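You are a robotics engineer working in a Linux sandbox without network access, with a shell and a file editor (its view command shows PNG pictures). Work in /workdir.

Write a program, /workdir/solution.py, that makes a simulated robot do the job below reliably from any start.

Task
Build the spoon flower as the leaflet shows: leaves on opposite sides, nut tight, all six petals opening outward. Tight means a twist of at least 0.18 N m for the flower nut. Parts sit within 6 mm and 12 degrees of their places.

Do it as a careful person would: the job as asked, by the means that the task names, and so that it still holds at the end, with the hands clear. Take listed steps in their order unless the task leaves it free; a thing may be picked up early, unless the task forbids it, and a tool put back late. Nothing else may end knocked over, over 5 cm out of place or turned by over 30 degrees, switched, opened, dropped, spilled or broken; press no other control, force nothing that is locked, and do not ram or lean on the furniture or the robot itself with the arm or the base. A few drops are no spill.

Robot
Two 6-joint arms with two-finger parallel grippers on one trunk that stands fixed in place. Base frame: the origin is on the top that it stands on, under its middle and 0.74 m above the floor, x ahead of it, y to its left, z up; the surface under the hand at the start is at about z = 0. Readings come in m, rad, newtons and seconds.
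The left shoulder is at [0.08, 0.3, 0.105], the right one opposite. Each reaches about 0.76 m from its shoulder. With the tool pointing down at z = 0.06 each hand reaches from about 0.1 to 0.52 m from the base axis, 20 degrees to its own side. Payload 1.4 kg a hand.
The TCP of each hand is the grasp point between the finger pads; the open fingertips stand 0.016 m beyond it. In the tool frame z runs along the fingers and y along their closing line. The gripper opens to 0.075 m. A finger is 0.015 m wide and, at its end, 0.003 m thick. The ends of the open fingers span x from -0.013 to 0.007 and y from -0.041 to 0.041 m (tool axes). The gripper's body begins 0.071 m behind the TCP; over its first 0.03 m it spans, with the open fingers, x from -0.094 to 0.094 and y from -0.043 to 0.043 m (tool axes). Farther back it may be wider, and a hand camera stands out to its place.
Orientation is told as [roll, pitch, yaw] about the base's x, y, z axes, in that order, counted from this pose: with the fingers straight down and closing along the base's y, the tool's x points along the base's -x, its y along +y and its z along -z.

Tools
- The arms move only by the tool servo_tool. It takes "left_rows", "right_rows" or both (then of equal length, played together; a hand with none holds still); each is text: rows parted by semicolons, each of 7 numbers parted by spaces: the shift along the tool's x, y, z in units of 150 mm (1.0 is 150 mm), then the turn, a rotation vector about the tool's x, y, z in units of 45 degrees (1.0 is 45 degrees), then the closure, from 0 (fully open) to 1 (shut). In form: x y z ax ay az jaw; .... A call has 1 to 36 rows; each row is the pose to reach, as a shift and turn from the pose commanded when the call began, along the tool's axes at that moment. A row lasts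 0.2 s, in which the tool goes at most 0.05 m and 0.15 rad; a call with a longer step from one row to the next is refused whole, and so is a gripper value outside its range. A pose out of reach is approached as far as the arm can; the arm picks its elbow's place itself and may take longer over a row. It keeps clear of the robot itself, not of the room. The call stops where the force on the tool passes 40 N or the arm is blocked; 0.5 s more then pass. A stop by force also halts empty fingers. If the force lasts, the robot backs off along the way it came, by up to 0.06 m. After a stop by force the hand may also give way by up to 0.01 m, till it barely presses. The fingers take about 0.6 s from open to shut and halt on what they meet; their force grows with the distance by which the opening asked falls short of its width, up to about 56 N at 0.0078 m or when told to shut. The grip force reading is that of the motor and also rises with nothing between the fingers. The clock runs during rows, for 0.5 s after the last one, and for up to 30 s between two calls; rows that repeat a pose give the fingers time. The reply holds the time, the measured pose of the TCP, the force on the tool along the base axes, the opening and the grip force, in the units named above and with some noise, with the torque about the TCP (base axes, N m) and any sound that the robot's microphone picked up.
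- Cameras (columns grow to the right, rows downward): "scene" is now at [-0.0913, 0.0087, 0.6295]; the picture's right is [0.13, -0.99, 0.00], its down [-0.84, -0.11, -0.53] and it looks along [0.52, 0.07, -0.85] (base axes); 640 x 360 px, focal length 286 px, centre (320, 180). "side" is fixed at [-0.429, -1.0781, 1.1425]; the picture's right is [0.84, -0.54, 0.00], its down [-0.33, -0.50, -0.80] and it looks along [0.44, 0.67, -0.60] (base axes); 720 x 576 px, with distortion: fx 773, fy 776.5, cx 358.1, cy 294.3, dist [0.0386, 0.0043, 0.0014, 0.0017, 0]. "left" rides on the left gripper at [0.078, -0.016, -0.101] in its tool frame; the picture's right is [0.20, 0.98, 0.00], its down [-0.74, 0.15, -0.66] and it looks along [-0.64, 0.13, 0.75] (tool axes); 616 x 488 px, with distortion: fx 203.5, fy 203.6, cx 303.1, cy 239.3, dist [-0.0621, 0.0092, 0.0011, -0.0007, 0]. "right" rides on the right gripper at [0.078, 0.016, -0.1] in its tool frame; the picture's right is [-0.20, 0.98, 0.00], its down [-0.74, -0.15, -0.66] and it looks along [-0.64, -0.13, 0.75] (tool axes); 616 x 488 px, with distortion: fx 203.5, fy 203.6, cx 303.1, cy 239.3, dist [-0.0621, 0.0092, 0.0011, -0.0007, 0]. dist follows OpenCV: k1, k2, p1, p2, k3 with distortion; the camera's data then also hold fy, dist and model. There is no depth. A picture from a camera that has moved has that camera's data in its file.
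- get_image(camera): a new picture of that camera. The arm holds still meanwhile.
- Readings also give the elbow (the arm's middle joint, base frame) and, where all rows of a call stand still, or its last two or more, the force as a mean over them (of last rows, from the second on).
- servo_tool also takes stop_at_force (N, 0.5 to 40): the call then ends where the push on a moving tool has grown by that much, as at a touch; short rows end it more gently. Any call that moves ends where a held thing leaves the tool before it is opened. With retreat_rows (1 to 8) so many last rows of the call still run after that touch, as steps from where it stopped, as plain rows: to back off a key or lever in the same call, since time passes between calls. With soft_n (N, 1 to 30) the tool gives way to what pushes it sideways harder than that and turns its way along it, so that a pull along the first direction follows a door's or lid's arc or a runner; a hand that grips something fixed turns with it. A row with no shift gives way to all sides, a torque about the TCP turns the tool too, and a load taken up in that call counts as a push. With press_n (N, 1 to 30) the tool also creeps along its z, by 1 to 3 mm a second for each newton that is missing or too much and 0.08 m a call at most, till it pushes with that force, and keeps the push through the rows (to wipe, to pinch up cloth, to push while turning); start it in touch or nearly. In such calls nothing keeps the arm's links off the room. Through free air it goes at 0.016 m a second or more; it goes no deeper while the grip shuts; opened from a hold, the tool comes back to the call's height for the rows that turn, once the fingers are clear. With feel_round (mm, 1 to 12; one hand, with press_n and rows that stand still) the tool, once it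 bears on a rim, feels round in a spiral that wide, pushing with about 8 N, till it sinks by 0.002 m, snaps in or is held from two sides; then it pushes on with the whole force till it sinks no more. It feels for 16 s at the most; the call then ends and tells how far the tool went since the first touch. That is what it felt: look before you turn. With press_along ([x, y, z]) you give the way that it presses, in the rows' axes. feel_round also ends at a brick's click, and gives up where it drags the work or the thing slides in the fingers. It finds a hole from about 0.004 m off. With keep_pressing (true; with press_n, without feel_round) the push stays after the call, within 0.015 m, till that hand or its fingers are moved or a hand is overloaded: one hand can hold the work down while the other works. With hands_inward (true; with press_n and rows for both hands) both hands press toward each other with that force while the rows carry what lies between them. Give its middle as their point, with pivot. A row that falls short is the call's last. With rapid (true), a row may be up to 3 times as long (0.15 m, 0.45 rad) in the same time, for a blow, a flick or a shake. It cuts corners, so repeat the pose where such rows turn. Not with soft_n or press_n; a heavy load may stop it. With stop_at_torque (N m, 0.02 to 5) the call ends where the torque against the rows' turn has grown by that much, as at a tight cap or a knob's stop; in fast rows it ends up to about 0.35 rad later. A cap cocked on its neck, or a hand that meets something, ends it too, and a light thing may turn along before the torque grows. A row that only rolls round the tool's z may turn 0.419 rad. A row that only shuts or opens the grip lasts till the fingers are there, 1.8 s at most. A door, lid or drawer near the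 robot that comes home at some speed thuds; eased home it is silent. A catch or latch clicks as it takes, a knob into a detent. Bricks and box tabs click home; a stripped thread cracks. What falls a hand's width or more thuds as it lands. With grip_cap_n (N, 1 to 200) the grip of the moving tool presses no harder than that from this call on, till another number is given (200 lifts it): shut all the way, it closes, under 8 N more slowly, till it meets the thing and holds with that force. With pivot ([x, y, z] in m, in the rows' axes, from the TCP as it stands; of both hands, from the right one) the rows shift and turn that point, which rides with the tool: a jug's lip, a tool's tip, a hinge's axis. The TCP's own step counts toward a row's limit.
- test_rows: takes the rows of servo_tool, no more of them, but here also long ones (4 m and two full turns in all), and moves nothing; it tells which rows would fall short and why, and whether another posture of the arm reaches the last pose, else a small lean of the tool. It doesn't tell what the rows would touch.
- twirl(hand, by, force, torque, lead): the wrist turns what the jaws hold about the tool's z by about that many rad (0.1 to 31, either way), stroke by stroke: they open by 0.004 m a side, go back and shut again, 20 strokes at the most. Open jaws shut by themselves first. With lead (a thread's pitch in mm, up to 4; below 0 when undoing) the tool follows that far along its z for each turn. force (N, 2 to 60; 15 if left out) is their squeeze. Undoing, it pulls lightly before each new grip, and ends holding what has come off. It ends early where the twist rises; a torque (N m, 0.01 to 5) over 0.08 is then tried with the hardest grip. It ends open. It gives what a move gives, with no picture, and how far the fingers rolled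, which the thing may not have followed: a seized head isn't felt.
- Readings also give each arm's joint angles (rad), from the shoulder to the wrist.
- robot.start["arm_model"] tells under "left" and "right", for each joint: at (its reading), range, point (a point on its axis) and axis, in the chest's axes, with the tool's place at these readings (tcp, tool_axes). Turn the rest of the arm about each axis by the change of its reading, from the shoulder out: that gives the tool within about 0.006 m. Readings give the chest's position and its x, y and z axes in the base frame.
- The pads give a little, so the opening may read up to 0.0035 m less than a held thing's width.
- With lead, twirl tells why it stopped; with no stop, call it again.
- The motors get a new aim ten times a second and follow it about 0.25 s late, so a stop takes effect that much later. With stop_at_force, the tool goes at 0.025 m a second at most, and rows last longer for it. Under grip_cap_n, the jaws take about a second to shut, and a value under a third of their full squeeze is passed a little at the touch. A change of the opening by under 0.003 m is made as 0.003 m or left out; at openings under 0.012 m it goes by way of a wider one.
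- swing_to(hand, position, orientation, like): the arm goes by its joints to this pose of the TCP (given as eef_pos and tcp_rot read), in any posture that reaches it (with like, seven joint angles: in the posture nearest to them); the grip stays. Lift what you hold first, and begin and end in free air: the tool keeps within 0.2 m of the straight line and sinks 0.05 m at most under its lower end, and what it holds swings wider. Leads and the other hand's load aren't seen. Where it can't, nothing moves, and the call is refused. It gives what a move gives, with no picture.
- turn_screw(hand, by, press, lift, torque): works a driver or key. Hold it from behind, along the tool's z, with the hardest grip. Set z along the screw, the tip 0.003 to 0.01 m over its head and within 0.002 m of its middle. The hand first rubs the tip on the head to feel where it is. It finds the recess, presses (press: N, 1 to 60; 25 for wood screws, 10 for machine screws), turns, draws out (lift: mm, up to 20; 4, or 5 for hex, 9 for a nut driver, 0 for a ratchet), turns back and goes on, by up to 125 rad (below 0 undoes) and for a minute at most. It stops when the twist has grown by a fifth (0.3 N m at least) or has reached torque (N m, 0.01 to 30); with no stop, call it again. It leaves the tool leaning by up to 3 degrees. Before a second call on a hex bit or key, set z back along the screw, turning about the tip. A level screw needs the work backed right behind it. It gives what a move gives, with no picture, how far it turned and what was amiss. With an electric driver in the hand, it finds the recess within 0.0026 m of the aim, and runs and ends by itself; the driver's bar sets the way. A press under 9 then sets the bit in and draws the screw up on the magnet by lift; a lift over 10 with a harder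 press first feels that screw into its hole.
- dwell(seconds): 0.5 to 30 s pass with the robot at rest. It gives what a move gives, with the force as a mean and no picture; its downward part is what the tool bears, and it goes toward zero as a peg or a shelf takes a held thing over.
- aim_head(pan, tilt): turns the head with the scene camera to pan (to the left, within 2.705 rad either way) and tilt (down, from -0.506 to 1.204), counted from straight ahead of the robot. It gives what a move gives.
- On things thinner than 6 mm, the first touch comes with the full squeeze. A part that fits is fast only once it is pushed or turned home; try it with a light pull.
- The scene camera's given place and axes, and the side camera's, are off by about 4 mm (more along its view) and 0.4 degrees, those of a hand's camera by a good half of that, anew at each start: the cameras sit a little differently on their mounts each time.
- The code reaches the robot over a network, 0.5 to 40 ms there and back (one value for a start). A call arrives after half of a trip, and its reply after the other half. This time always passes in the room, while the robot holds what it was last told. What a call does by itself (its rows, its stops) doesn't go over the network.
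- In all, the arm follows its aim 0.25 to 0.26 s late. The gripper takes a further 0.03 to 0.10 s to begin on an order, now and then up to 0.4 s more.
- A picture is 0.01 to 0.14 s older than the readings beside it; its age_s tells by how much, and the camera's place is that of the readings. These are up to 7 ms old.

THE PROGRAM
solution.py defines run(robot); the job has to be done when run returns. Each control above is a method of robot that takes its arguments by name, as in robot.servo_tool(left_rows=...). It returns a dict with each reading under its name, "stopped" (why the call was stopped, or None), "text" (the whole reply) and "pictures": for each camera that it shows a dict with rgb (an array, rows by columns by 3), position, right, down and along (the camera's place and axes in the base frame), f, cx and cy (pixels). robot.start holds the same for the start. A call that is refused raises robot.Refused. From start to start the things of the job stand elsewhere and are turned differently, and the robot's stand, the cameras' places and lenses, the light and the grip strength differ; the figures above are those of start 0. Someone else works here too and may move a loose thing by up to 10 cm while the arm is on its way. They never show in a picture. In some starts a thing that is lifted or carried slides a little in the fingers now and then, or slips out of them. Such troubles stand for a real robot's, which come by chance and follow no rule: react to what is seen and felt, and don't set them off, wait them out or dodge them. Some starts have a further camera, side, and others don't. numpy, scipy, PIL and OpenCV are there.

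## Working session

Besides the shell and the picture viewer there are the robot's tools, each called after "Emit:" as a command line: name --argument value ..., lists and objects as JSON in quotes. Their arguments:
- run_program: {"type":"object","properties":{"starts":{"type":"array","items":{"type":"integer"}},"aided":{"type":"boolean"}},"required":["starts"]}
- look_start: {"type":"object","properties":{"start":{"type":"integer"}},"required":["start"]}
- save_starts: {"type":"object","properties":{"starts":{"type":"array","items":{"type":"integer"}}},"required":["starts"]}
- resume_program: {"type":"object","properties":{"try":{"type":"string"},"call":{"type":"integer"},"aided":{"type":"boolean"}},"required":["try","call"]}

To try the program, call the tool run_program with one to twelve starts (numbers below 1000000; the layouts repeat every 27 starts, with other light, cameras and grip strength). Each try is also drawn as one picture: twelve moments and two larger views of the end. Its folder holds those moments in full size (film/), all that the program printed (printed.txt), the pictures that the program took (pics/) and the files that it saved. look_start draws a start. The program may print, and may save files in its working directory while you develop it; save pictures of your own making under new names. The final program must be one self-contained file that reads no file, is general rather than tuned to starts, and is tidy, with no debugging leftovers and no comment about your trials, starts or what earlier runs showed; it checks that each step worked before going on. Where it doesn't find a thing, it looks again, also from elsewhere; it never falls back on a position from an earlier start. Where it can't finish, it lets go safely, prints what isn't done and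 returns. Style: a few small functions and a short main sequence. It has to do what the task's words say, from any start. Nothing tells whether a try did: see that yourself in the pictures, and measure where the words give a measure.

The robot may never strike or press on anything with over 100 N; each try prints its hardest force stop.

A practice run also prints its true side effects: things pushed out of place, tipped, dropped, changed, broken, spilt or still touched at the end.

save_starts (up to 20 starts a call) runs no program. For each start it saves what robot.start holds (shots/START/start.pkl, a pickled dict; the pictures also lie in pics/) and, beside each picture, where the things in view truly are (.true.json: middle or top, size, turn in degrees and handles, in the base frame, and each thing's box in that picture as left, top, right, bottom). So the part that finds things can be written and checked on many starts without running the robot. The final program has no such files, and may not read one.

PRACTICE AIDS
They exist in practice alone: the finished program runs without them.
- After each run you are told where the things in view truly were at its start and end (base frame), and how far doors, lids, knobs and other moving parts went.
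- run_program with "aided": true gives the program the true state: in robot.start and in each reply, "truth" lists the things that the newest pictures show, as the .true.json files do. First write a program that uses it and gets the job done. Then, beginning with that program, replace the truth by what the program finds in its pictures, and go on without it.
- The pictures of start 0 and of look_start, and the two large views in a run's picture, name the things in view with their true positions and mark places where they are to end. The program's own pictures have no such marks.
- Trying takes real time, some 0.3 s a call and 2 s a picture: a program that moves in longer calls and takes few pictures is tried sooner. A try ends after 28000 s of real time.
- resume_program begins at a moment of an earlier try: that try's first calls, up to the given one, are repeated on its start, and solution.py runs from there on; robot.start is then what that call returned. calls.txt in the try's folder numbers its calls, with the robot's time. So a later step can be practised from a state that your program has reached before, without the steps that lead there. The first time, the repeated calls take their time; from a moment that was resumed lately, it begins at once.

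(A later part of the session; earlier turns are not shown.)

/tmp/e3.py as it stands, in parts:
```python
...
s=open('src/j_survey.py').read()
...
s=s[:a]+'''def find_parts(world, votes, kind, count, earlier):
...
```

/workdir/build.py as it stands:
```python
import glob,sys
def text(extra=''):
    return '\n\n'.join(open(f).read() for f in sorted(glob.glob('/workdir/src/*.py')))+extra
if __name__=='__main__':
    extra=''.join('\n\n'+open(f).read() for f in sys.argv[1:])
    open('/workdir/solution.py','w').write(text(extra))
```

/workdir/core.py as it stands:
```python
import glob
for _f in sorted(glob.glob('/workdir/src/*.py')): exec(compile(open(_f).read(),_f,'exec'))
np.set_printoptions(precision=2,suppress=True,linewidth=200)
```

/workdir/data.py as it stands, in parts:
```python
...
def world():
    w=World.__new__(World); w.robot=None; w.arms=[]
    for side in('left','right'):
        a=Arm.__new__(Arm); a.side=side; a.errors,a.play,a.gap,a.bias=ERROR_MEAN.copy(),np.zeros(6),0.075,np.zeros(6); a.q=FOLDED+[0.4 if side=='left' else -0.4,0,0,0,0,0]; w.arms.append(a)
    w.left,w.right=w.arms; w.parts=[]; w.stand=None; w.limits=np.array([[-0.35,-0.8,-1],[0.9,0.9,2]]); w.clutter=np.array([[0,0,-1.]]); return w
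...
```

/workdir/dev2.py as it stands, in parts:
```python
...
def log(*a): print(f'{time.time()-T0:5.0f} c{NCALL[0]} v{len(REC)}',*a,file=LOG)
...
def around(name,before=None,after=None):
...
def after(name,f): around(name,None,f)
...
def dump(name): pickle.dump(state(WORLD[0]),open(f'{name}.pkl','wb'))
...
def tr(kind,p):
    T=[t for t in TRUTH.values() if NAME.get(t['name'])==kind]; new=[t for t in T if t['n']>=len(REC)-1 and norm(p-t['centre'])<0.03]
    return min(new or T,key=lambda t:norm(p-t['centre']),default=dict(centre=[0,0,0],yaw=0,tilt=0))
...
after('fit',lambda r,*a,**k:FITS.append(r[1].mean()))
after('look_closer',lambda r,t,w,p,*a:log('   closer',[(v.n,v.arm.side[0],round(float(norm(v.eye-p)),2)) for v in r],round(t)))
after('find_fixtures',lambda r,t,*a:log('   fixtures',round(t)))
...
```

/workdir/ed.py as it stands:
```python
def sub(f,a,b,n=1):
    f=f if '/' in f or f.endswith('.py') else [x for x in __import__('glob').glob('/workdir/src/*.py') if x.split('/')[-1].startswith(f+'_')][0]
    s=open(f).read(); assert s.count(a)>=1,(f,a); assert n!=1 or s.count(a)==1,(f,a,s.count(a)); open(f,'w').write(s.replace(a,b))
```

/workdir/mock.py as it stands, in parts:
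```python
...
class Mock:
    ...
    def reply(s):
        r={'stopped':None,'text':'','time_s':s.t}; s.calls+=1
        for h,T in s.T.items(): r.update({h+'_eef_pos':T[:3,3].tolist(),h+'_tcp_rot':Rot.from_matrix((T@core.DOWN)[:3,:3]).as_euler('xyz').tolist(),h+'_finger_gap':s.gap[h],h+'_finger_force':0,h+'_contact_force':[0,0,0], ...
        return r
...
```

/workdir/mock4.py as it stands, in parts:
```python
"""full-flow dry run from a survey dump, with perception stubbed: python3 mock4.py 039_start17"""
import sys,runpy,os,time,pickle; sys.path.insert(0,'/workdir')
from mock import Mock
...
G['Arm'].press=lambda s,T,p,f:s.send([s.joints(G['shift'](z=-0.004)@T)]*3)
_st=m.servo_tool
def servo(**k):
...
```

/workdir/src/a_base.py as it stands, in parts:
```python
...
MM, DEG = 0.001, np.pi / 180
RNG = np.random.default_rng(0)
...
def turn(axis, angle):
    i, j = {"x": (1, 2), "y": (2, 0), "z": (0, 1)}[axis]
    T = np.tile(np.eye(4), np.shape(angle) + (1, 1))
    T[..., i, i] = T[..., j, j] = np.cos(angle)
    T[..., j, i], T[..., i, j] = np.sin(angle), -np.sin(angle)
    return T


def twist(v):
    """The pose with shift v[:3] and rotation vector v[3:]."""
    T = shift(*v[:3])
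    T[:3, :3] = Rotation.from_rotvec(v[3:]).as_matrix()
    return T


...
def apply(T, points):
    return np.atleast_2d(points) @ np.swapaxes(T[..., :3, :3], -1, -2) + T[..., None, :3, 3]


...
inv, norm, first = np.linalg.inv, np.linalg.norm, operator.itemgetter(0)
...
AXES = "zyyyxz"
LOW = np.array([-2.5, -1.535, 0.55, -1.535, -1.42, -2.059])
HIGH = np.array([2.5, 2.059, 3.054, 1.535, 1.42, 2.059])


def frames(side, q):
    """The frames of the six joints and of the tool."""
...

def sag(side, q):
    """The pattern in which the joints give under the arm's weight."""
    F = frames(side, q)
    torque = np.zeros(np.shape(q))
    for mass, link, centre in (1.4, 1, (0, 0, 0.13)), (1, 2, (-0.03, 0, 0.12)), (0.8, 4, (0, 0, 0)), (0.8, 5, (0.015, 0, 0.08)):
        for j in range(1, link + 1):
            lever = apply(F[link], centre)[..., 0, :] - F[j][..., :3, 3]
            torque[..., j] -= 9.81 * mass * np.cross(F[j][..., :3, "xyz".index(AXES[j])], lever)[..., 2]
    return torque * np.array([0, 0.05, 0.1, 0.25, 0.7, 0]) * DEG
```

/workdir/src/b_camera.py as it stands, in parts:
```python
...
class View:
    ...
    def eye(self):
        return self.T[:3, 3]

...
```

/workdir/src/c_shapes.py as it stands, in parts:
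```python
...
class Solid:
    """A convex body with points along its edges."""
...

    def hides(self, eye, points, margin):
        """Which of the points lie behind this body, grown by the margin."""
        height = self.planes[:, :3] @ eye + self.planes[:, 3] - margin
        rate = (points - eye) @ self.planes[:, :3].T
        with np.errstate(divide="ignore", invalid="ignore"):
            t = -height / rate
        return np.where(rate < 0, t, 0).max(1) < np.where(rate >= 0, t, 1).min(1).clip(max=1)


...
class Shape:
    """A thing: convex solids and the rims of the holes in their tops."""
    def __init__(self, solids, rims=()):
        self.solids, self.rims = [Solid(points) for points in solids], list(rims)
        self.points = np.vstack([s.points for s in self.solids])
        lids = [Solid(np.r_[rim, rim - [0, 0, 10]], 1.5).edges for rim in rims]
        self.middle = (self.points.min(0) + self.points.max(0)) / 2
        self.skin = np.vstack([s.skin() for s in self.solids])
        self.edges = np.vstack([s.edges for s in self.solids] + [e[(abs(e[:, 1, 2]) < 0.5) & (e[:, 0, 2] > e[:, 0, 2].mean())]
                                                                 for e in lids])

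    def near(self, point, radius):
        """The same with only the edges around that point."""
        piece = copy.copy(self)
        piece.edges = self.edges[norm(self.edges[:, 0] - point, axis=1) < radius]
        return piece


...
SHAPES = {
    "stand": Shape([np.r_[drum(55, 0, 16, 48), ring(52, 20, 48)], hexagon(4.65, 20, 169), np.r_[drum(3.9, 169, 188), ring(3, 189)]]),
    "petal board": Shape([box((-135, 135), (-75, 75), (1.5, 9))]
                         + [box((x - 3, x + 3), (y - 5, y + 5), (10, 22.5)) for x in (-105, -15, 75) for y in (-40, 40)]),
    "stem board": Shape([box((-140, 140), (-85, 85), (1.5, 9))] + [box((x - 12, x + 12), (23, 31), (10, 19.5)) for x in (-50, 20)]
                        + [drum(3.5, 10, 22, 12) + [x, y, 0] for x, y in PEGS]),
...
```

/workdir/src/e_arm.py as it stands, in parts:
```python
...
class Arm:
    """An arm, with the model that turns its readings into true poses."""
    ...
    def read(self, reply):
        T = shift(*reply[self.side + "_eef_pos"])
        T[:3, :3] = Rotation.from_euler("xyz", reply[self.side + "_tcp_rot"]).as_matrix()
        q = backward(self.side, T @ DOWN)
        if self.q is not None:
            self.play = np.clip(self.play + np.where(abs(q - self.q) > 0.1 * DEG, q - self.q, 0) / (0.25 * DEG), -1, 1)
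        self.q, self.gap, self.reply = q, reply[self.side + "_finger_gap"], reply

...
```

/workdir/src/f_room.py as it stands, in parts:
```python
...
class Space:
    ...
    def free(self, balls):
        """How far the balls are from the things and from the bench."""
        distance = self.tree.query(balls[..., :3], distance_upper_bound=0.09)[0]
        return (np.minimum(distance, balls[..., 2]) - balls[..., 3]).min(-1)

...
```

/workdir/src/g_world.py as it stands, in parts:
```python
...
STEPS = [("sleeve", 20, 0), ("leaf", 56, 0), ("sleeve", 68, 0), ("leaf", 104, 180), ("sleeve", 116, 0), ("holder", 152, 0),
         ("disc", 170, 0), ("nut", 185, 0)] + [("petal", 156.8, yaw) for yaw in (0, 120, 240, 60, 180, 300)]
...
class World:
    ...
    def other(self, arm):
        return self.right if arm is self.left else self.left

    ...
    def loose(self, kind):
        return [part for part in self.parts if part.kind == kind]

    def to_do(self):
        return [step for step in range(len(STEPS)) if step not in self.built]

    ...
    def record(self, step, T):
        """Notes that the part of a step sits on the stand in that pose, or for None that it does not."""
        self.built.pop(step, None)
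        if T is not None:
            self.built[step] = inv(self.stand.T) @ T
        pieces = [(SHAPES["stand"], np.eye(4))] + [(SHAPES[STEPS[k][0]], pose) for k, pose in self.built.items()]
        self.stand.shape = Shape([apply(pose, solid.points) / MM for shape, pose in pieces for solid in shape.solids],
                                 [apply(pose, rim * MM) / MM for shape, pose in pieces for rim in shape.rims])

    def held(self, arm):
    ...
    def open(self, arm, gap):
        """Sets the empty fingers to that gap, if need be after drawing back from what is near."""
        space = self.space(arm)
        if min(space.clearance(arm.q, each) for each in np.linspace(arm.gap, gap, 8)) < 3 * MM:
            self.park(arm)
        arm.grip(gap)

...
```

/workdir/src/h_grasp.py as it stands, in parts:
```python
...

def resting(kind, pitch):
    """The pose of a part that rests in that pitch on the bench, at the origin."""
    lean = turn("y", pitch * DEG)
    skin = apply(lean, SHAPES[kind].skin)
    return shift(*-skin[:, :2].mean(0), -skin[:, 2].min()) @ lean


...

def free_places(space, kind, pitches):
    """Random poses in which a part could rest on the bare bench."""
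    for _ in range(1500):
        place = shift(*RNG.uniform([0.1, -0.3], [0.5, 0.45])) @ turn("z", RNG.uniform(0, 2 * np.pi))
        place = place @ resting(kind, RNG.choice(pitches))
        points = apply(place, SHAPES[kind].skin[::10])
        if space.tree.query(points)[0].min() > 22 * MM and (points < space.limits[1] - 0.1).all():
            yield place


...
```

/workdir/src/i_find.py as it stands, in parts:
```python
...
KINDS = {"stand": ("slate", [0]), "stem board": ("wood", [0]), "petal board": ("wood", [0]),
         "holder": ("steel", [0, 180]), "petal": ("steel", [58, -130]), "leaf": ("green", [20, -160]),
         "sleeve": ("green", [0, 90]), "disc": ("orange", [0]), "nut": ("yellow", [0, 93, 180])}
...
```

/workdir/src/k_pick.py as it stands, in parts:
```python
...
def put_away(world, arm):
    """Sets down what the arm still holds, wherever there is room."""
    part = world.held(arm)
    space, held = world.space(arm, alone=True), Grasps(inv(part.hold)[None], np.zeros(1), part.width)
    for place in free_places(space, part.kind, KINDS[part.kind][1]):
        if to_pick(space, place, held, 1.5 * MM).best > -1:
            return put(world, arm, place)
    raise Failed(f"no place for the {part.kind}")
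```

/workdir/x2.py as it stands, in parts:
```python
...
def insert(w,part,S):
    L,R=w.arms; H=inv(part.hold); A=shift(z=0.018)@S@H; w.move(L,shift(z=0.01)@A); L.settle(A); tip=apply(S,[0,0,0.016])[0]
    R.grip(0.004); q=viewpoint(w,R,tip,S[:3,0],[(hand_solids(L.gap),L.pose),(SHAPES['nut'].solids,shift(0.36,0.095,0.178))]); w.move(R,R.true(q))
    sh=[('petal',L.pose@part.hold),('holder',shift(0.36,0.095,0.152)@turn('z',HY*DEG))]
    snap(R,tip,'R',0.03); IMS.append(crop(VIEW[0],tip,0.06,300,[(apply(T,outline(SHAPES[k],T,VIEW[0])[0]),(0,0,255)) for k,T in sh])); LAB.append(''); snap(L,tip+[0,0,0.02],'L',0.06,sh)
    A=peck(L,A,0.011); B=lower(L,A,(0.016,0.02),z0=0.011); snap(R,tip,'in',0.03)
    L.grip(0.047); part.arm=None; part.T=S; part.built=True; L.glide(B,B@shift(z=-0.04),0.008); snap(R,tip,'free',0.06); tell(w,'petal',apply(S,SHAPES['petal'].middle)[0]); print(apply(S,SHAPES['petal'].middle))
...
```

```bash
cd /workdir; cat > x1.py <<'E'
LIMIT,TROUBLES=3600,[]
_survey=survey
def survey(world):
    _survey(world); kinds=[STEPS[s][0] for s in world.to_do()]
    for kind in set(kinds):
        if len(world.loose(kind))<kinds.count(kind): log('MISSING',kind,kinds.count(kind)-len(world.loose(kind)))
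class Stop(BaseException): pass
_free=free_hands
def free_hands(world):
    TROUBLES.append(1)
    if len(TROUBLES)>4: raise Stop()
    _free(world)
_mount=mount
def mount(world,step):
    if time.time()-T0>LIMIT: raise Stop()
    _mount(world,step)
_run=run
def run(robot):
    try: _run(robot)
    except Stop: print('dev stop')
    except Exception: log(traceback.format_exc()); print('CRASH')
    dump('end'); log('END',sorted(WORLD[0].built),WORLD[0].tight,'cpu',round(time.process_time()))
E
cat >> dev2.py <<'E'
_send=Arm.send
def _shook(s,path,**k):
    _send(s,path,**k)
    if sys._getframe(1).f_code.co_name=='firm_stroke': LAST.setdefault('j6',[]).append(f"{abs(path[-1][5]-s.q[5])/DEG:.1f}/{s.reply[s.side+'_wrist_torque'][2]*100:.0f}")
Arm.send=_shook
after('firm_stroke',lambda r,t,a,p,f:log('   firm',f,round(r,3),' '.join(LAST.pop('j6',[]))))
def _exam(r,t,votes,kind,place,earlier=(),rounds=1):
    if rounds>1: log('     near',kind,round(r.score,2),'err',round(norm(r.middle-tr(kind,r.middle)['centre'])/MM))
after('examine',_exam)
after('tour',lambda r,t,*a:log('   tour',len(r),round(t)))
around('bring')
E
python3 - <<'E'
import sys; sys.path.insert(0,'/workdir')
from ed import *
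sub('mock4.py',"_st=m.servo_tool","_fs=G['firm_stroke']; G['firm_stroke']=lambda *a:(_fs(*a),0.3)[1]\n_st=m.servo_tool")
sub('dev2.py',"after('look_closer',lambda r,t,w,p,*a:log('   closer',[(v.n,v.arm.side[0],round(float(norm(v.eye-p)),2)) for v in r],round(t)))","after('look_closer',lambda r,t,w,p,*a:log('   closer',' '.join(f'{v.n}{v.arm.side[0]}{norm(v.eye-p):.2f}' for v in r),round(t)))")
E
mkdir -p /tmp/m; cd /tmp/m; python3 /workdir/build.py /workdir/dev2.py; OMP_NUM_THREADS=1 timeout 560 python3 /workdir/mock4.py 039_start17 2>&1 | tail -12; grep -cE "MOUNT" log.txt; grep -E "FAILED|hook" log.txt | cut -c1-200 | head
```

```text
Trouble: the petal cannot be mounted as the hand holds it.
Trouble: no place for the petal.
Trouble: no place for the petal.
Trouble: no place for the petal.
Trouble: no place for the petal.
Trouble: no place for the petal.
Trouble: no place for the petal.
Trouble: no place for the petal.
Trouble: no place for the petal.
Trouble: no place for the petal.
Not done: petal (step 9), petal (step 10), petal (step 11), petal (step 12), petal (step 13), petal (step 14)
calls 499 sim 1339.299999999999 real 91.66140794754028
9
   78 c587 v88 FAILED in bring the petal cannot be mounted as the hand holds it ['bring'] [] []
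   79 c587 v88 FAILED in put_away no place for the petal ['put_away'] [] []
   81 c587 v88 FAILED in put_away no place for the petal ['put_away'] [] []
   82 c587 v88 FAILED in put_away no place for the petal ['put_away'] [] []
   84 c587 v88 FAILED in put_away no place for the petal ['put_away'] [] []
   85 c587 v88 FAILED in put_away no place for the petal ['put_away'] [] []
   86 c587 v88 FAILED in put_away no place for the petal ['put_away'] [] []
   88 c587 v88 FAILED in put_away no place for the petal ['put_away'] [] []
   89 c587 v88 FAILED in put_away no place for the petal ['put_away'] [] []
   90 c587 v88 FAILED in put_away no place for the petal ['put_away'] [] []
```

```bash
cd /workdir; python3 - <<'E'
import sys; sys.path.insert(0,'/workdir')
from ed import *
sub('h','''def resting(kind, pitch):
    """The pose of a part that rests in that pitch on the bench, at the origin."""
    lean = turn("y", pitch * DEG)
''','''def resting(kind, pitch, askew=(0, 0, 0)):
    """The pose of a part that rests in that pitch on the bench, at the origin."""
    lean = twist(np.r_[0, 0, 0, askew]) @ turn("y", pitch * DEG)
''')
sub('h','''def free_places(space, kind, pitches):
    """Random poses in which a part could rest on the bare bench."""
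    for _ in range(1500):
''','''def free_places(space, kind, pitches, askew=0):
    """Random poses in which a part could rest on the bare bench; the later ones are askew by up to that angle."""
    for lean in np.linspace(-0.3 * askew, askew, 2000).clip(0):
''')
sub('h',"resting(kind, RNG.choice(pitches))","resting(kind, RNG.choice(pitches), RNG.normal(0, lean, 3))")
sub('k',"free_places(space, part.kind, KINDS[part.kind][1])","free_places(space, part.kind, KINDS[part.kind][1][:1], 1.5)")
sub('mock4.py',"_st=m.servo_tool","G['swung']=lambda T,*a:[T]\n_st=m.servo_tool")
E
cd /tmp/m; python3 /workdir/build.py /workdir/dev2.py; OMP_NUM_THREADS=1 timeout 560 python3 /workdir/mock4.py 039_start17 2>&1 | tail -5; grep -cE "MOUNT" log.txt; grep -E "FAILED|hook" log.txt | cut -c1-200 | head -3;  python3 -c "
import pstats; pstats.Stats('prof').sort_stats('cumtime').print_stats(45)" | cut -c1-130 | grep solution | head -40
```

```text
The flower is built.
calls 958 sim 2740.600000000005 real 223.06046080589294
14
        1    0.000    0.000  223.057  223.057 /workdir/solution.py:1926(run)
        1    0.000    0.000  222.860  222.860 /workdir/solution.py:1911(build)
   246/19    0.006    0.000  217.789   11.463 /workdir/solution.py:1979(h)
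       14    0.003    0.000  196.083   14.006 /workdir/solution.py:1802(mount)
    19892    1.458    0.000  136.671    0.007 /workdir/solution.py:712(clearance)
      204    0.008    0.000  117.312    0.575 /workdir/solution.py:850(follow)
      204    0.547    0.003  109.297    0.536 /workdir/solution.py:739(route)
    11607    0.516    0.000  105.306    0.009 /workdir/solution.py:728(advance)
       14    0.002    0.000   73.977    5.284 /workdir/solution.py:1583(fetch)
      101    0.002    0.000   70.102    0.694 /workdir/solution.py:864(move)
       21    0.001    0.000   65.928    3.139 /workdir/solution.py:1767(confirm)
       14    0.001    0.000   61.957    4.426 /workdir/solution.py:1477(pick_up)
    62890   52.400    0.001   54.138    0.001 /workdir/solution.py:707(free)
       10    0.000    0.000   53.600    5.360 /workdir/solution.py:1471(relocate)
    54716    4.424    0.000   50.036    0.001 /workdir/solution.py:136(sag)
    54155    0.321    0.000   49.922    0.001 /workdir/solution.py:561(offsets)
    45228    0.203    0.000   47.239    0.001 /workdir/solution.py:564(true)
       21    0.003    0.000   35.755    1.703 /workdir/solution.py:1283(look_closer)
     2002    0.138    0.000   32.411    0.016 /workdir/solution.py:945(room_along)
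    20816    0.248    0.000   31.263    0.002 /workdir/solution.py:683(body)
        6    0.010    0.002   30.244    5.041 /workdir/solution.py:1545(inspect)
       63    0.011    0.000   30.123    0.478 /workdir/solution.py:828(record)
       63    0.205    0.003   30.094    0.478 /workdir/solution.py:312(__init__)
       10    0.001    0.000   29.775    2.977 /workdir/solution.py:1458(put)
       14    0.001    0.000   29.379    2.099 /workdir/solution.py:1714(enter)
     1926    0.052    0.000   27.050    0.014 /workdir/solution.py:957(to_pick)
       42    0.006    0.000   26.099    0.621 /workdir/solution.py:1685(measure)
    83092   10.612    0.000   24.791    0.000 /workdir/solution.py:691(apart)
   141258    6.095    0.000   23.142    0.000 /workdir/solution.py:95(frames)
       10    0.021    0.002   18.933    1.893 /workdir/solution.py:1003(better_place)
      163    0.003    0.000   17.967    0.110 /workdir/solution.py:857(make_room)
     2057    6.018    0.003   17.937    0.009 /workdir/solution.py:252(__init__)
     8927    0.315    0.000   16.933    0.002 /workdir/solution.py:571(joints)
   900712    7.334    0.000   15.872    0.000 /workdir/solution.py:36(turn)
        2    0.000    0.000   15.667    7.833 /workdir/solution.py:1893(review)
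      122    1.036    0.008   15.439    0.127 /workdir/solution.py:1262(viewpoint)
       24    0.001    0.000   12.567    0.524 /workdir/solution.py:1446(take)
       71    0.005    0.000   12.083    0.170 /workdir/solution.py:992(ways_to_move)
```

```bash
cd /workdir; python3 - <<'E'
import sys; sys.path.insert(0,'/workdir')
from ed import *
s=open('src/a_base.py').read()
a=s.index('def sag(')
old=s[a:]
s=s[:a]+'''def sag(side, q):
    """The pattern in which the joints give under the arm's weight."""
    F = np.stack(frames(side, q)[:6], -3)
    lever = (F[..., None, LINK_WEIGHED, :2, :] @ LINK_CENTRES[..., None])[..., 0] - F[..., None, :2, 3]
    moment = (lever * (LINK_MASSES * (np.arange(6)[:, None] <= LINK_WEIGHED))[..., None]).sum(-2)
    axis = np.stack([F[..., j, :2, "xyz".index(AXES[j])] for j in range(6)], -2)
    torque = 9.81 * (axis[..., 1] * moment[..., 0] - axis[..., 0] * moment[..., 1])
    return torque * np.array([0, 0.05, 0.1, 0.25, 0.7, 0]) * DEG
'''
s=s.replace('''HIGH = np.array([2.5, 2.059, 3.054, 1.535, 1.42, 2.059])
''','''HIGH = np.array([2.5, 2.059, 3.054, 1.535, 1.42, 2.059])
LINK_WEIGHED, LINK_MASSES = np.array([1, 2, 4, 5]), np.array([1.4, 1, 0.8, 0.8])
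LINK_CENTRES = np.array([(0, 0, 0.13, 1), (-0.03, 0, 0.12, 1), (0, 0, 0, 1), (0.015, 0, 0.08, 1)])
''')
open('src/a_base.py','w').write(s)
open('/tmp/oldsag.py','w').write(old.replace('def sag','def oldsag'))
sub('f',"distance_upper_bound=0.09)","distance_upper_bound=balls[..., 3].max() + 0.04)")
sub('c','''    def hides(self, eye, points, margin):''','''    def placed(self, T):
        solid = copy.copy(self)
        solid.points, solid.planes = apply(T, self.points), self.planes @ inv(T)
        return solid

    def hides(self, eye, points, margin):''')
sub('c','''        self.solids, self.rims = [Solid(points) for points in solids], list(rims)
''','''        self.solids = [Solid(points) for points in solids]
''')
sub('c','''    def near(self, point, radius):''','''    def joined(self, other, T):
        """The same with another shape on it in that pose."""
        both = copy.copy(self)
        edges = other.edges @ T[:3, :3].T + np.outer([1, 0, 0, 0], T[:3, 3])
        both.solids, both.edges = self.solids + [solid.placed(T) for solid in other.solids], np.r_[self.edges, edges]
        both.points, both.skin = np.r_[self.points, apply(T, other.points)], np.r_[self.skin, apply(T, other.skin)]
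        return both

    def near(self, point, radius):''')
sub('g','''        pieces = [(SHAPES["stand"], np.eye(4))] + [(SHAPES[STEPS[k][0]], pose) for k, pose in self.built.items()]
        self.stand.shape = Shape([apply(pose, solid.points) / MM for shape, pose in pieces for solid in shape.solids],
                                 [apply(pose, rim * MM) / MM for shape, pose in pieces for rim in shape.rims])
''','''        self.stand.shape = SHAPES["stand"]
        for k, pose in self.built.items():
            self.stand.shape = self.stand.shape.joined(SHAPES[STEPS[k][0]], pose)
''')
E
grep -n "\.rims" src/*.py *.py | head; cat > /tmp/t.py <<'E'
import sys; sys.path.insert(0,'/workdir')
from core import *
import time
exec(open('/tmp/oldsag.py').read())
for shape in (),(12,),(3,40):
    q=RNG.uniform(LOW,HIGH,shape+(6,)); print(abs(sag('left',q)-oldsag('left',q)).max())
    for f in sag,oldsag:
        t=time.time()
        for _ in range(200): f('left',q)
        print(round((time.time()-t)*5,3),end=' ')
E
OMP_NUM_THREADS=1 python3 /tmp/t.py
```

```text
solution.py:313:        self.solids, self.rims = [Solid(points) for points in solids], list(rims)
solution.py:835:                                 [apply(pose, rim * MM) / MM for shape, pose in pieces for rim in shape.rims])
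0.0
0.078 0.339 1.734723475976807e-18
0.117 0.374 3.469446951953614e-18
0.318 0.596 
```

```bash
cd /workdir; python3 build.py dev2.py x1.py; python3 -c "import ast;ast.parse(open('solution.py').read())"; free -m; cat /sys/fs/cgroup/memory.max; df -h /workdir | tail -1; du -sh runs
```

```text
               total        used        free      shared  buff/cache   available
Mem:            3984         347        3457          13         409        3637
Swap:              0           0           0
/dev/vda        252G  4.4G   77G   6% /
1.5G	runs
cat: /sys/fs/cgroup/memory.max: No such file or directory
```

Emit:
run_program --starts '[25,1,8,9,13]' --aided true

```text
start 25: the program ran to its end; ended at 8951 s after 3338 calls; force stops 0; side effects: none; picture: runs/050_start25/film.png
truly, at the start (base frame, m): stem sleeve middle [0.086, 0.112, 0.018], turned 22.0 degrees; stem sleeve middle [0.141, 0.072, 0.018], turned -142.0 degrees; stem sleeve middle [0.304, -0.023, 0.028], turned 31.0 degrees; spoon leaf middle [0.197, 0.145, 0.012], turned 96.0 degrees; spoon leaf middle [0.434, -0.151, 0.022], turned 9.0 degrees; petal holder middle [0.315, -0.252, 0.009], turned -32.0 degrees; centre disc middle [0.519, -0.215, 0.004], turned -156.0 degrees; spoon petal middle [0.496, 0.159, 0.003], turned -26.0 degrees; spoon petal middle [0.246, 0.361, 0.007], turned 100.0 degrees; spoon petal middle [0.519, 0.287, 0.004], turned 118.0 degrees; spoon petal middle [0.389, 0.23, 0.011], turned 91.0 degrees; spoon petal middle [0.431, 0.383, 0.003], turned 166.0 degrees; spoon petal middle [0.452, 0.284, 0.013], turned -15.0 degrees; flower nut middle [0.462, 0.095, 0.013], turned -166.0 degrees; spool nut middle [0.38, -0.4, 0.098], turned -90.0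 degrees; petal board middle [0.37, 0.28, 0.012], turned -90.0 degrees
truly, at the end (base frame, m): stem sleeve middle [0.36, 0.096, 0.038], turned 132.0 degrees; stem sleeve middle [0.36, 0.096, 0.086], turned -68.0 degrees; stem sleeve middle [0.36, 0.095, 0.134], turned 14.0 degrees; spoon leaf middle [0.361, 0.134, 0.127], turned 88.0 degrees; spoon leaf middle [0.36, 0.057, 0.079], turned -89.0 degrees; petal holder middle [0.36, 0.095, 0.161], turned -29.0 degrees; centre disc middle [0.36, 0.095, 0.174], turned 110.0 degrees; spoon petal middle [0.332, 0.196, 0.007], turned -98.0 degrees; spoon petal middle [0.137, 0.018, 0.008], turned 85.0 degrees; spoon petal middle [0.519, 0.287, 0.004], turned 118.0 degrees; spoon petal middle [0.389, 0.23, 0.011], turned 91.0 degrees; spoon petal middle [0.361, 0.051, 0.193], turned -89.0 degrees; spoon petal middle [0.397, 0.118, 0.193], turned 31.0 degrees; flower nut middle [0.36, 0.095, 0.191], turned -150.0 degrees; flower stand middle [0.36, 0.095, 0.095], turned -90.0 degrees; petal board middle [0.37, 0.28, 0.012], turned -90.0 degrees
Trouble: the holder is no longer where it was.
Trouble: the petal is not in its place.
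Trouble: the petal cannot be mounted as the hand holds it.
dev stop

start 1: the program ran to its end; ended at 628 s after 213 calls; force stops 0; side effects: none; picture: runs/050_start1/film.png
truly, at the start (base frame, m): stem sleeve middle [0.334, 0.009, 0.018], turned -8.0 degrees; stem sleeve middle [0.257, 0.33, 0.018], turned -46.0 degrees; stem sleeve middle [0.244, 0.379, 0.018], turned 150.0 degrees; spoon leaf middle [0.294, 0.113, 0.026], turned -179.0 degrees; spoon leaf middle [0.184, 0.204, 0.012], turned 96.0 degrees; petal holder middle [0.482, 0.002, 0.009], turned 86.0 degrees; centre disc middle [0.13, 0.052, 0.004], turned 177.0 degrees; spoon petal middle [0.401, 0.487, 0.013], turned 44.0 degrees; spoon petal middle [0.493, 0.481, 0.011], turned 122.0 degrees; spoon petal middle [0.174, 0.569, 0.003], turned 161.0 degrees; spoon petal middle [0.409, 0.567, 0.011], turned -66.0 degrees; spoon petal middle [0.482, 0.332, 0.003], turned 60.0 degrees; spoon petal middle [0.468, 0.604, 0.0], turned -64.0 degrees; flower nut middle [0.18, 0.379, 0.013], turned 11.0 degrees; roller guard middle [0.368, -0.33, 0.106], turned -90.0 degrees; shaft nut middle [0.368, -0.33, 0.082], turned -90.0 degrees
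truly, at the end (base frame, m): stem sleeve middle [0.334, 0.009, 0.018], turned -8.0 degrees; stem sleeve middle [0.257, 0.33, 0.018], turned -46.0 degrees; stem sleeve middle [0.244, 0.379, 0.018], turned 150.0 degrees; spoon leaf middle [0.294, 0.113, 0.026], turned -179.0 degrees; spoon leaf middle [0.184, 0.204, 0.012], turned 96.0 degrees; petal holder middle [0.482, 0.002, 0.009], turned 86.0 degrees; centre disc middle [0.13, 0.052, 0.004], turned 177.0 degrees; spoon petal middle [0.401, 0.487, 0.013], turned 44.0 degrees; spoon petal middle [0.493, 0.481, 0.011], turned 122.0 degrees; spoon petal middle [0.174, 0.569, 0.003], turned 161.0 degrees; spoon petal middle [0.409, 0.567, 0.011], turned -66.0 degrees; spoon petal middle [0.482, 0.332, 0.003], turned 60.0 degrees; spoon petal middle [0.468, 0.604, 0.0], turned -64.0 degrees; flower nut middle [0.18, 0.379, 0.013], turned 11.0 degrees; guard nut middle [0.368, -0.378, 0.108], turned -90.0 degrees; roller guard middle [0.368, -0.33, 0.106], turned -90.0 degrees
CRASH

start 8: the program ran to its end; ended at 4 s after 4 calls; force stops 1, the hardest at 40 N; side effects: rack board is still touched; picture: runs/050_start8/film.png
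truly, at the start (base frame, m): stem sleeve middle [0.438, -0.052, 0.028], turned 138.0 degrees; stem sleeve middle [0.242, 0.194, 0.018], turned -165.0 degrees; stem sleeve middle [0.339, -0.089, 0.018], turned -79.0 degrees; spoon leaf middle [0.399, -0.145, 0.012], turned -76.0 degrees; spoon leaf middle [0.345, 0.036, 0.023], turned -48.0 degrees; petal holder middle [0.476, 0.179, 0.009], turned 25.0 degrees; centre disc middle [0.286, -0.115, 0.004], turned -155.0 degrees; spoon petal middle [0.138, 0.426, 0.003], turned -108.0 degrees; spoon petal middle [0.303, 0.349, 0.013], turned -69.0 degrees; spoon petal middle [0.435, 0.471, 0.007], turned 53.0 degrees; spoon petal middle [0.295, 0.435, 0.011], turned -132.0 degrees; spoon petal middle [0.186, 0.341, 0.003], turned -17.0 degrees; spoon petal middle [0.486, 0.398, 0.013], turned 113.0 degrees; flower nut middle [0.186, 0.214, 0.013], turned 22.0 degrees; spool nut middle [0.38, -0.3, 0.098], turned -90.0 degrees; wire spool middle [0.38, -0.3, 0.068], turned -90.0 degrees
truly, at the end (base frame, m): stem sleeve middle [0.438, -0.052, 0.028], turned 138.0 degrees; stem sleeve middle [0.242, 0.194, 0.018], turned -165.0 degrees; stem sleeve middle [0.339, -0.089, 0.018], turned -79.0 degrees; spoon leaf middle [0.399, -0.145, 0.012], turned -76.0 degrees; spoon leaf middle [0.345, 0.036, 0.023], turned -48.0 degrees; petal holder middle [0.476, 0.179, 0.009], turned 25.0 degrees; centre disc middle [0.286, -0.115, 0.004], turned -155.0 degrees; spoon petal middle [0.138, 0.426, 0.003], turned -108.0 degrees; spoon petal middle [0.303, 0.349, 0.013], turned -69.0 degrees; spoon petal middle [0.435, 0.471, 0.007], turned 53.0 degrees; spoon petal middle [0.295, 0.435, 0.011], turned -132.0 degrees; spoon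 petal middle [0.186, 0.341, 0.003], turned -17.0 degrees; spoon petal middle [0.486, 0.398, 0.013], turned 113.0 degrees; flower nut middle [0.186, 0.214, 0.013], turned 22.0 degrees; spool nut middle [0.38, -0.3, 0.098], turned -90.0 degrees; wire spool middle [0.38, -0.3, 0.068], turned -90.0 degrees
CRASH

start 9: the program ran to its end; ended at 3821 s after 1505 calls; force stops 0; side effects: sf petal2 is still touched; picture: runs/050_start9/film.png
truly, at the start (base frame, m): stem sleeve middle [0.509, 0.124, 0.018], turned -124.0 degrees; stem sleeve middle [0.563, -0.166, 0.018], turned -175.0 degrees; stem sleeve middle [0.509, -0.13, 0.028], turned 79.0 degrees; spoon leaf middle [0.18, -0.148, 0.012], turned -54.0 degrees; spoon leaf middle [0.33, -0.198, 0.012], turned 160.0 degrees; petal holder middle [0.469, -0.263, 0.009], turned -150.0 degrees; centre disc middle [0.48, 0.078, 0.004], turned -6.0 degrees; spoon petal middle [0.45, 0.148, 0.003], turned -91.0 degrees; spoon petal middle [0.542, 0.364, 0.003], turned -5.0 degrees; spoon petal middle [0.431, 0.22, 0.013], turned -27.0 degrees; spoon petal middle [0.39, 0.384, 0.003], turned -4.0 degrees; spoon petal middle [0.256, 0.135, 0.003], turned 122.0 degrees; spoon petal middle [0.31, 0.302, 0.013], turned -14.0 degrees; flower nut middle [0.177, -0.008, 0.013], turned 16.0 degrees; spool nut middle [0.38, -0.4, 0.098], turned -90.0 degrees; petal board middle [0.37, 0.28, 0.012], turned -90.0 degrees
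truly, at the end (base frame, m): stem sleeve middle [0.36, 0.096, 0.086], turned -134.0 degrees; stem sleeve middle [0.36, 0.096, 0.134], turned -138.0 degrees; stem sleeve middle [0.36, 0.096, 0.038], turned 90.0 degrees; spoon leaf middle [0.36, 0.056, 0.079], turned -90.0 degrees; spoon leaf middle [0.361, 0.134, 0.127], turned 89.0 degrees; petal holder middle [0.36, 0.095, 0.161], turned -153.0 degrees; centre disc middle [0.36, 0.095, 0.174], turned -96.0 degrees; spoon petal middle [0.399, 0.115, 0.193], turned 27.0 degrees; spoon petal middle [0.542, 0.364, 0.003], turned -5.0 degrees; spoon petal middle [0.363, 0.135, 0.219], turned 88.0 degrees; spoon petal middle [0.396, 0.071, 0.193], turned -33.0 degrees; spoon petal middle [0.323, 0.12, 0.193], turned 147.0 degrees; spoon petal middle [0.358, 0.052, 0.193], turned -93.0 degrees; flower nut middle [0.36, 0.095, 0.191], turned 85.0 degrees; stem parts board middle [0.375, -0.085, 0.011], turned -90.0 degrees; flower stand middle [0.36, 0.095, 0.095], turned -90.0 degrees
CRASH

start 13: the program ran to its end; ended at 5618 s after 2176 calls; force stops 0; side effects: none; picture: runs/050_start13/film.png
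truly, at the start (base frame, m): stem sleeve middle [0.444, -0.029, 0.028], turned 3.0 degrees; stem sleeve middle [0.322, -0.176, 0.028], turned 160.0 degrees; stem sleeve middle [0.189, -0.062, 0.018], turned -88.0 degrees; spoon leaf middle [0.133, 0.035, 0.012], turned 126.0 degrees; spoon leaf middle [0.356, -0.077, 0.024], turned -10.0 degrees; petal holder middle [0.479, -0.117, 0.019], turned -72.0 degrees; centre disc middle [0.493, 0.072, 0.004], turned 42.0 degrees; spoon petal middle [0.335, 0.243, 0.014], turned -131.0 degrees; spoon petal middle [0.198, 0.142, 0.003], turned 85.0 degrees; spoon petal middle [0.483, 0.219, 0.013], turned 0.0 degrees; spoon petal middle [0.141, 0.138, 0.003], turned -18.0 degrees; spoon petal middle [0.494, 0.34, 0.011], turned -104.0 degrees; spoon petal middle [0.476, 0.161, 0.003], turned -88.0 degrees; flower nut middle [0.162, -0.128, 0.013], turned -1.0 degrees; spool nut middle [0.38, -0.4, 0.098], turned -90.0 degrees; petal board middle [0.37, 0.28, 0.012], turned -90.0 degrees
truly, at the end (base frame, m): stem sleeve middle [0.36, 0.095, 0.134], turned -47.0 degrees; stem sleeve middle [0.36, 0.094, 0.038], turned -120.0 degrees; stem sleeve middle [0.359, 0.096, 0.086], turned -38.0 degrees; spoon leaf middle [0.36, 0.057, 0.079], turned -90.0 degrees; spoon leaf middle [0.361, 0.134, 0.127], turned 88.0 degrees; petal holder middle [0.36, 0.095, 0.161], turned -98.0 degrees; centre disc middle [0.36, 0.094, 0.174], turned 15.0 degrees; spoon petal middle [0.353, 0.052, 0.193], turned -98.0 degrees; spoon petal middle [0.366, 0.138, 0.193], turned 82.0 degrees; spoon petal middle [0.4, 0.112, 0.193], turned 22.0 degrees; spoon petal middle [0.394, 0.068, 0.193], turned -38.0 degrees; spoon petal middle [0.319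, 0.079, 0.193], turned -158.0 degrees; spoon petal middle [0.325, 0.122, 0.193], turned 142.0 degrees; flower nut middle [0.36, 0.095, 0.191], turned 27.0 degrees; spool nut middle [0.38, -0.4, 0.098], turned -90.0 degrees; roller guard middle [0.368, -0.53, 0.106], turned -90.0 degrees
Trouble: the left arm stopped: out of reach.
The flower is built.
```

```bash
cd /workdir; for s in 1 8 9; do echo == $s; tail -22 runs/050_start$s/log.txt | grep -vE "^\s+(File|\^|~|return|try:)" | cut -c1-220 | tail -12; done
```

```text
== 1
    doubt, T, arm = min(((*viewpoint(world.space(arm, alone=True), point, eyes, rises, size), arm) for arm in world.arms),
                        key=first)
    doubt, T, arm = min(((*viewpoint(world.space(arm, alone=True), point, eyes, rises, size), arm) for arm in world.arms),
    for i in some[space.clearance(arm.joints(hand[some]), arm.gap) > 10 * MM]:
    room = [self.free(bulk), self.free(links), apart(guard, TRUNK), apart(guard, links[..., :5, :]),
    distance = self.tree.query(balls[..., :3], distance_upper_bound=balls[..., 3].max() + 0.04)[0]
ValueError: zero-size array to reduction operation maximum which has no identity

  386 c213 v59 END [] False cpu 131
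== 8
    2 c3 v0 STOP servo_tool stopped in row 9 (left hand): the force on the tool passed its limit at 40 N (the readings are from after the stop); the commanded pose is now the measured one {'left_contact_force': [-0.4, -0
    2 c4 v0 Traceback (most recent call last):
    wake(world)
    arm.travel(FOLDED + [arm.q[0], 0, 0, 0, 0, 0])
    self.send(self.q + np.outer(np.r_[share, 1, 1], goal - self.q) + lead, rapid=True)
    _send(s,path,**k)
    raise Failed(f"the {self.side} arm stopped: {reason}")
<run_path>.Failed: the left arm stopped: stopped in row 9 (left hand): the force on the tool passed its limit at 40 N (the readings are from after the stop); the commanded pose is now the measured one

    2 c4 v0 END [] False cpu 1
== 9
    posts = lookout_posts(world, part, rim[:3, 3] + [0, 0, 5 * MM])
    T = viewpoint(space, spot, eyes, (0, 0.85), 8 * MM if part.kind == "petal" else 0.03)[1]
    for i in some[space.clearance(arm.joints(hand[some]), arm.gap) > 10 * MM]:
    room = [self.free(bulk), self.free(links), apart(guard, TRUNK), apart(guard, links[..., :5, :]),
    distance = self.tree.query(balls[..., :3], distance_upper_bound=balls[..., 3].max() + 0.04)[0]
ValueError: zero-size array to reduction operation maximum which has no identity

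 2029 c1505 v238 END [0, 1, 2, 3, 4, 5, 6, 7, 8, 9, 10, 11] True cpu 245
```

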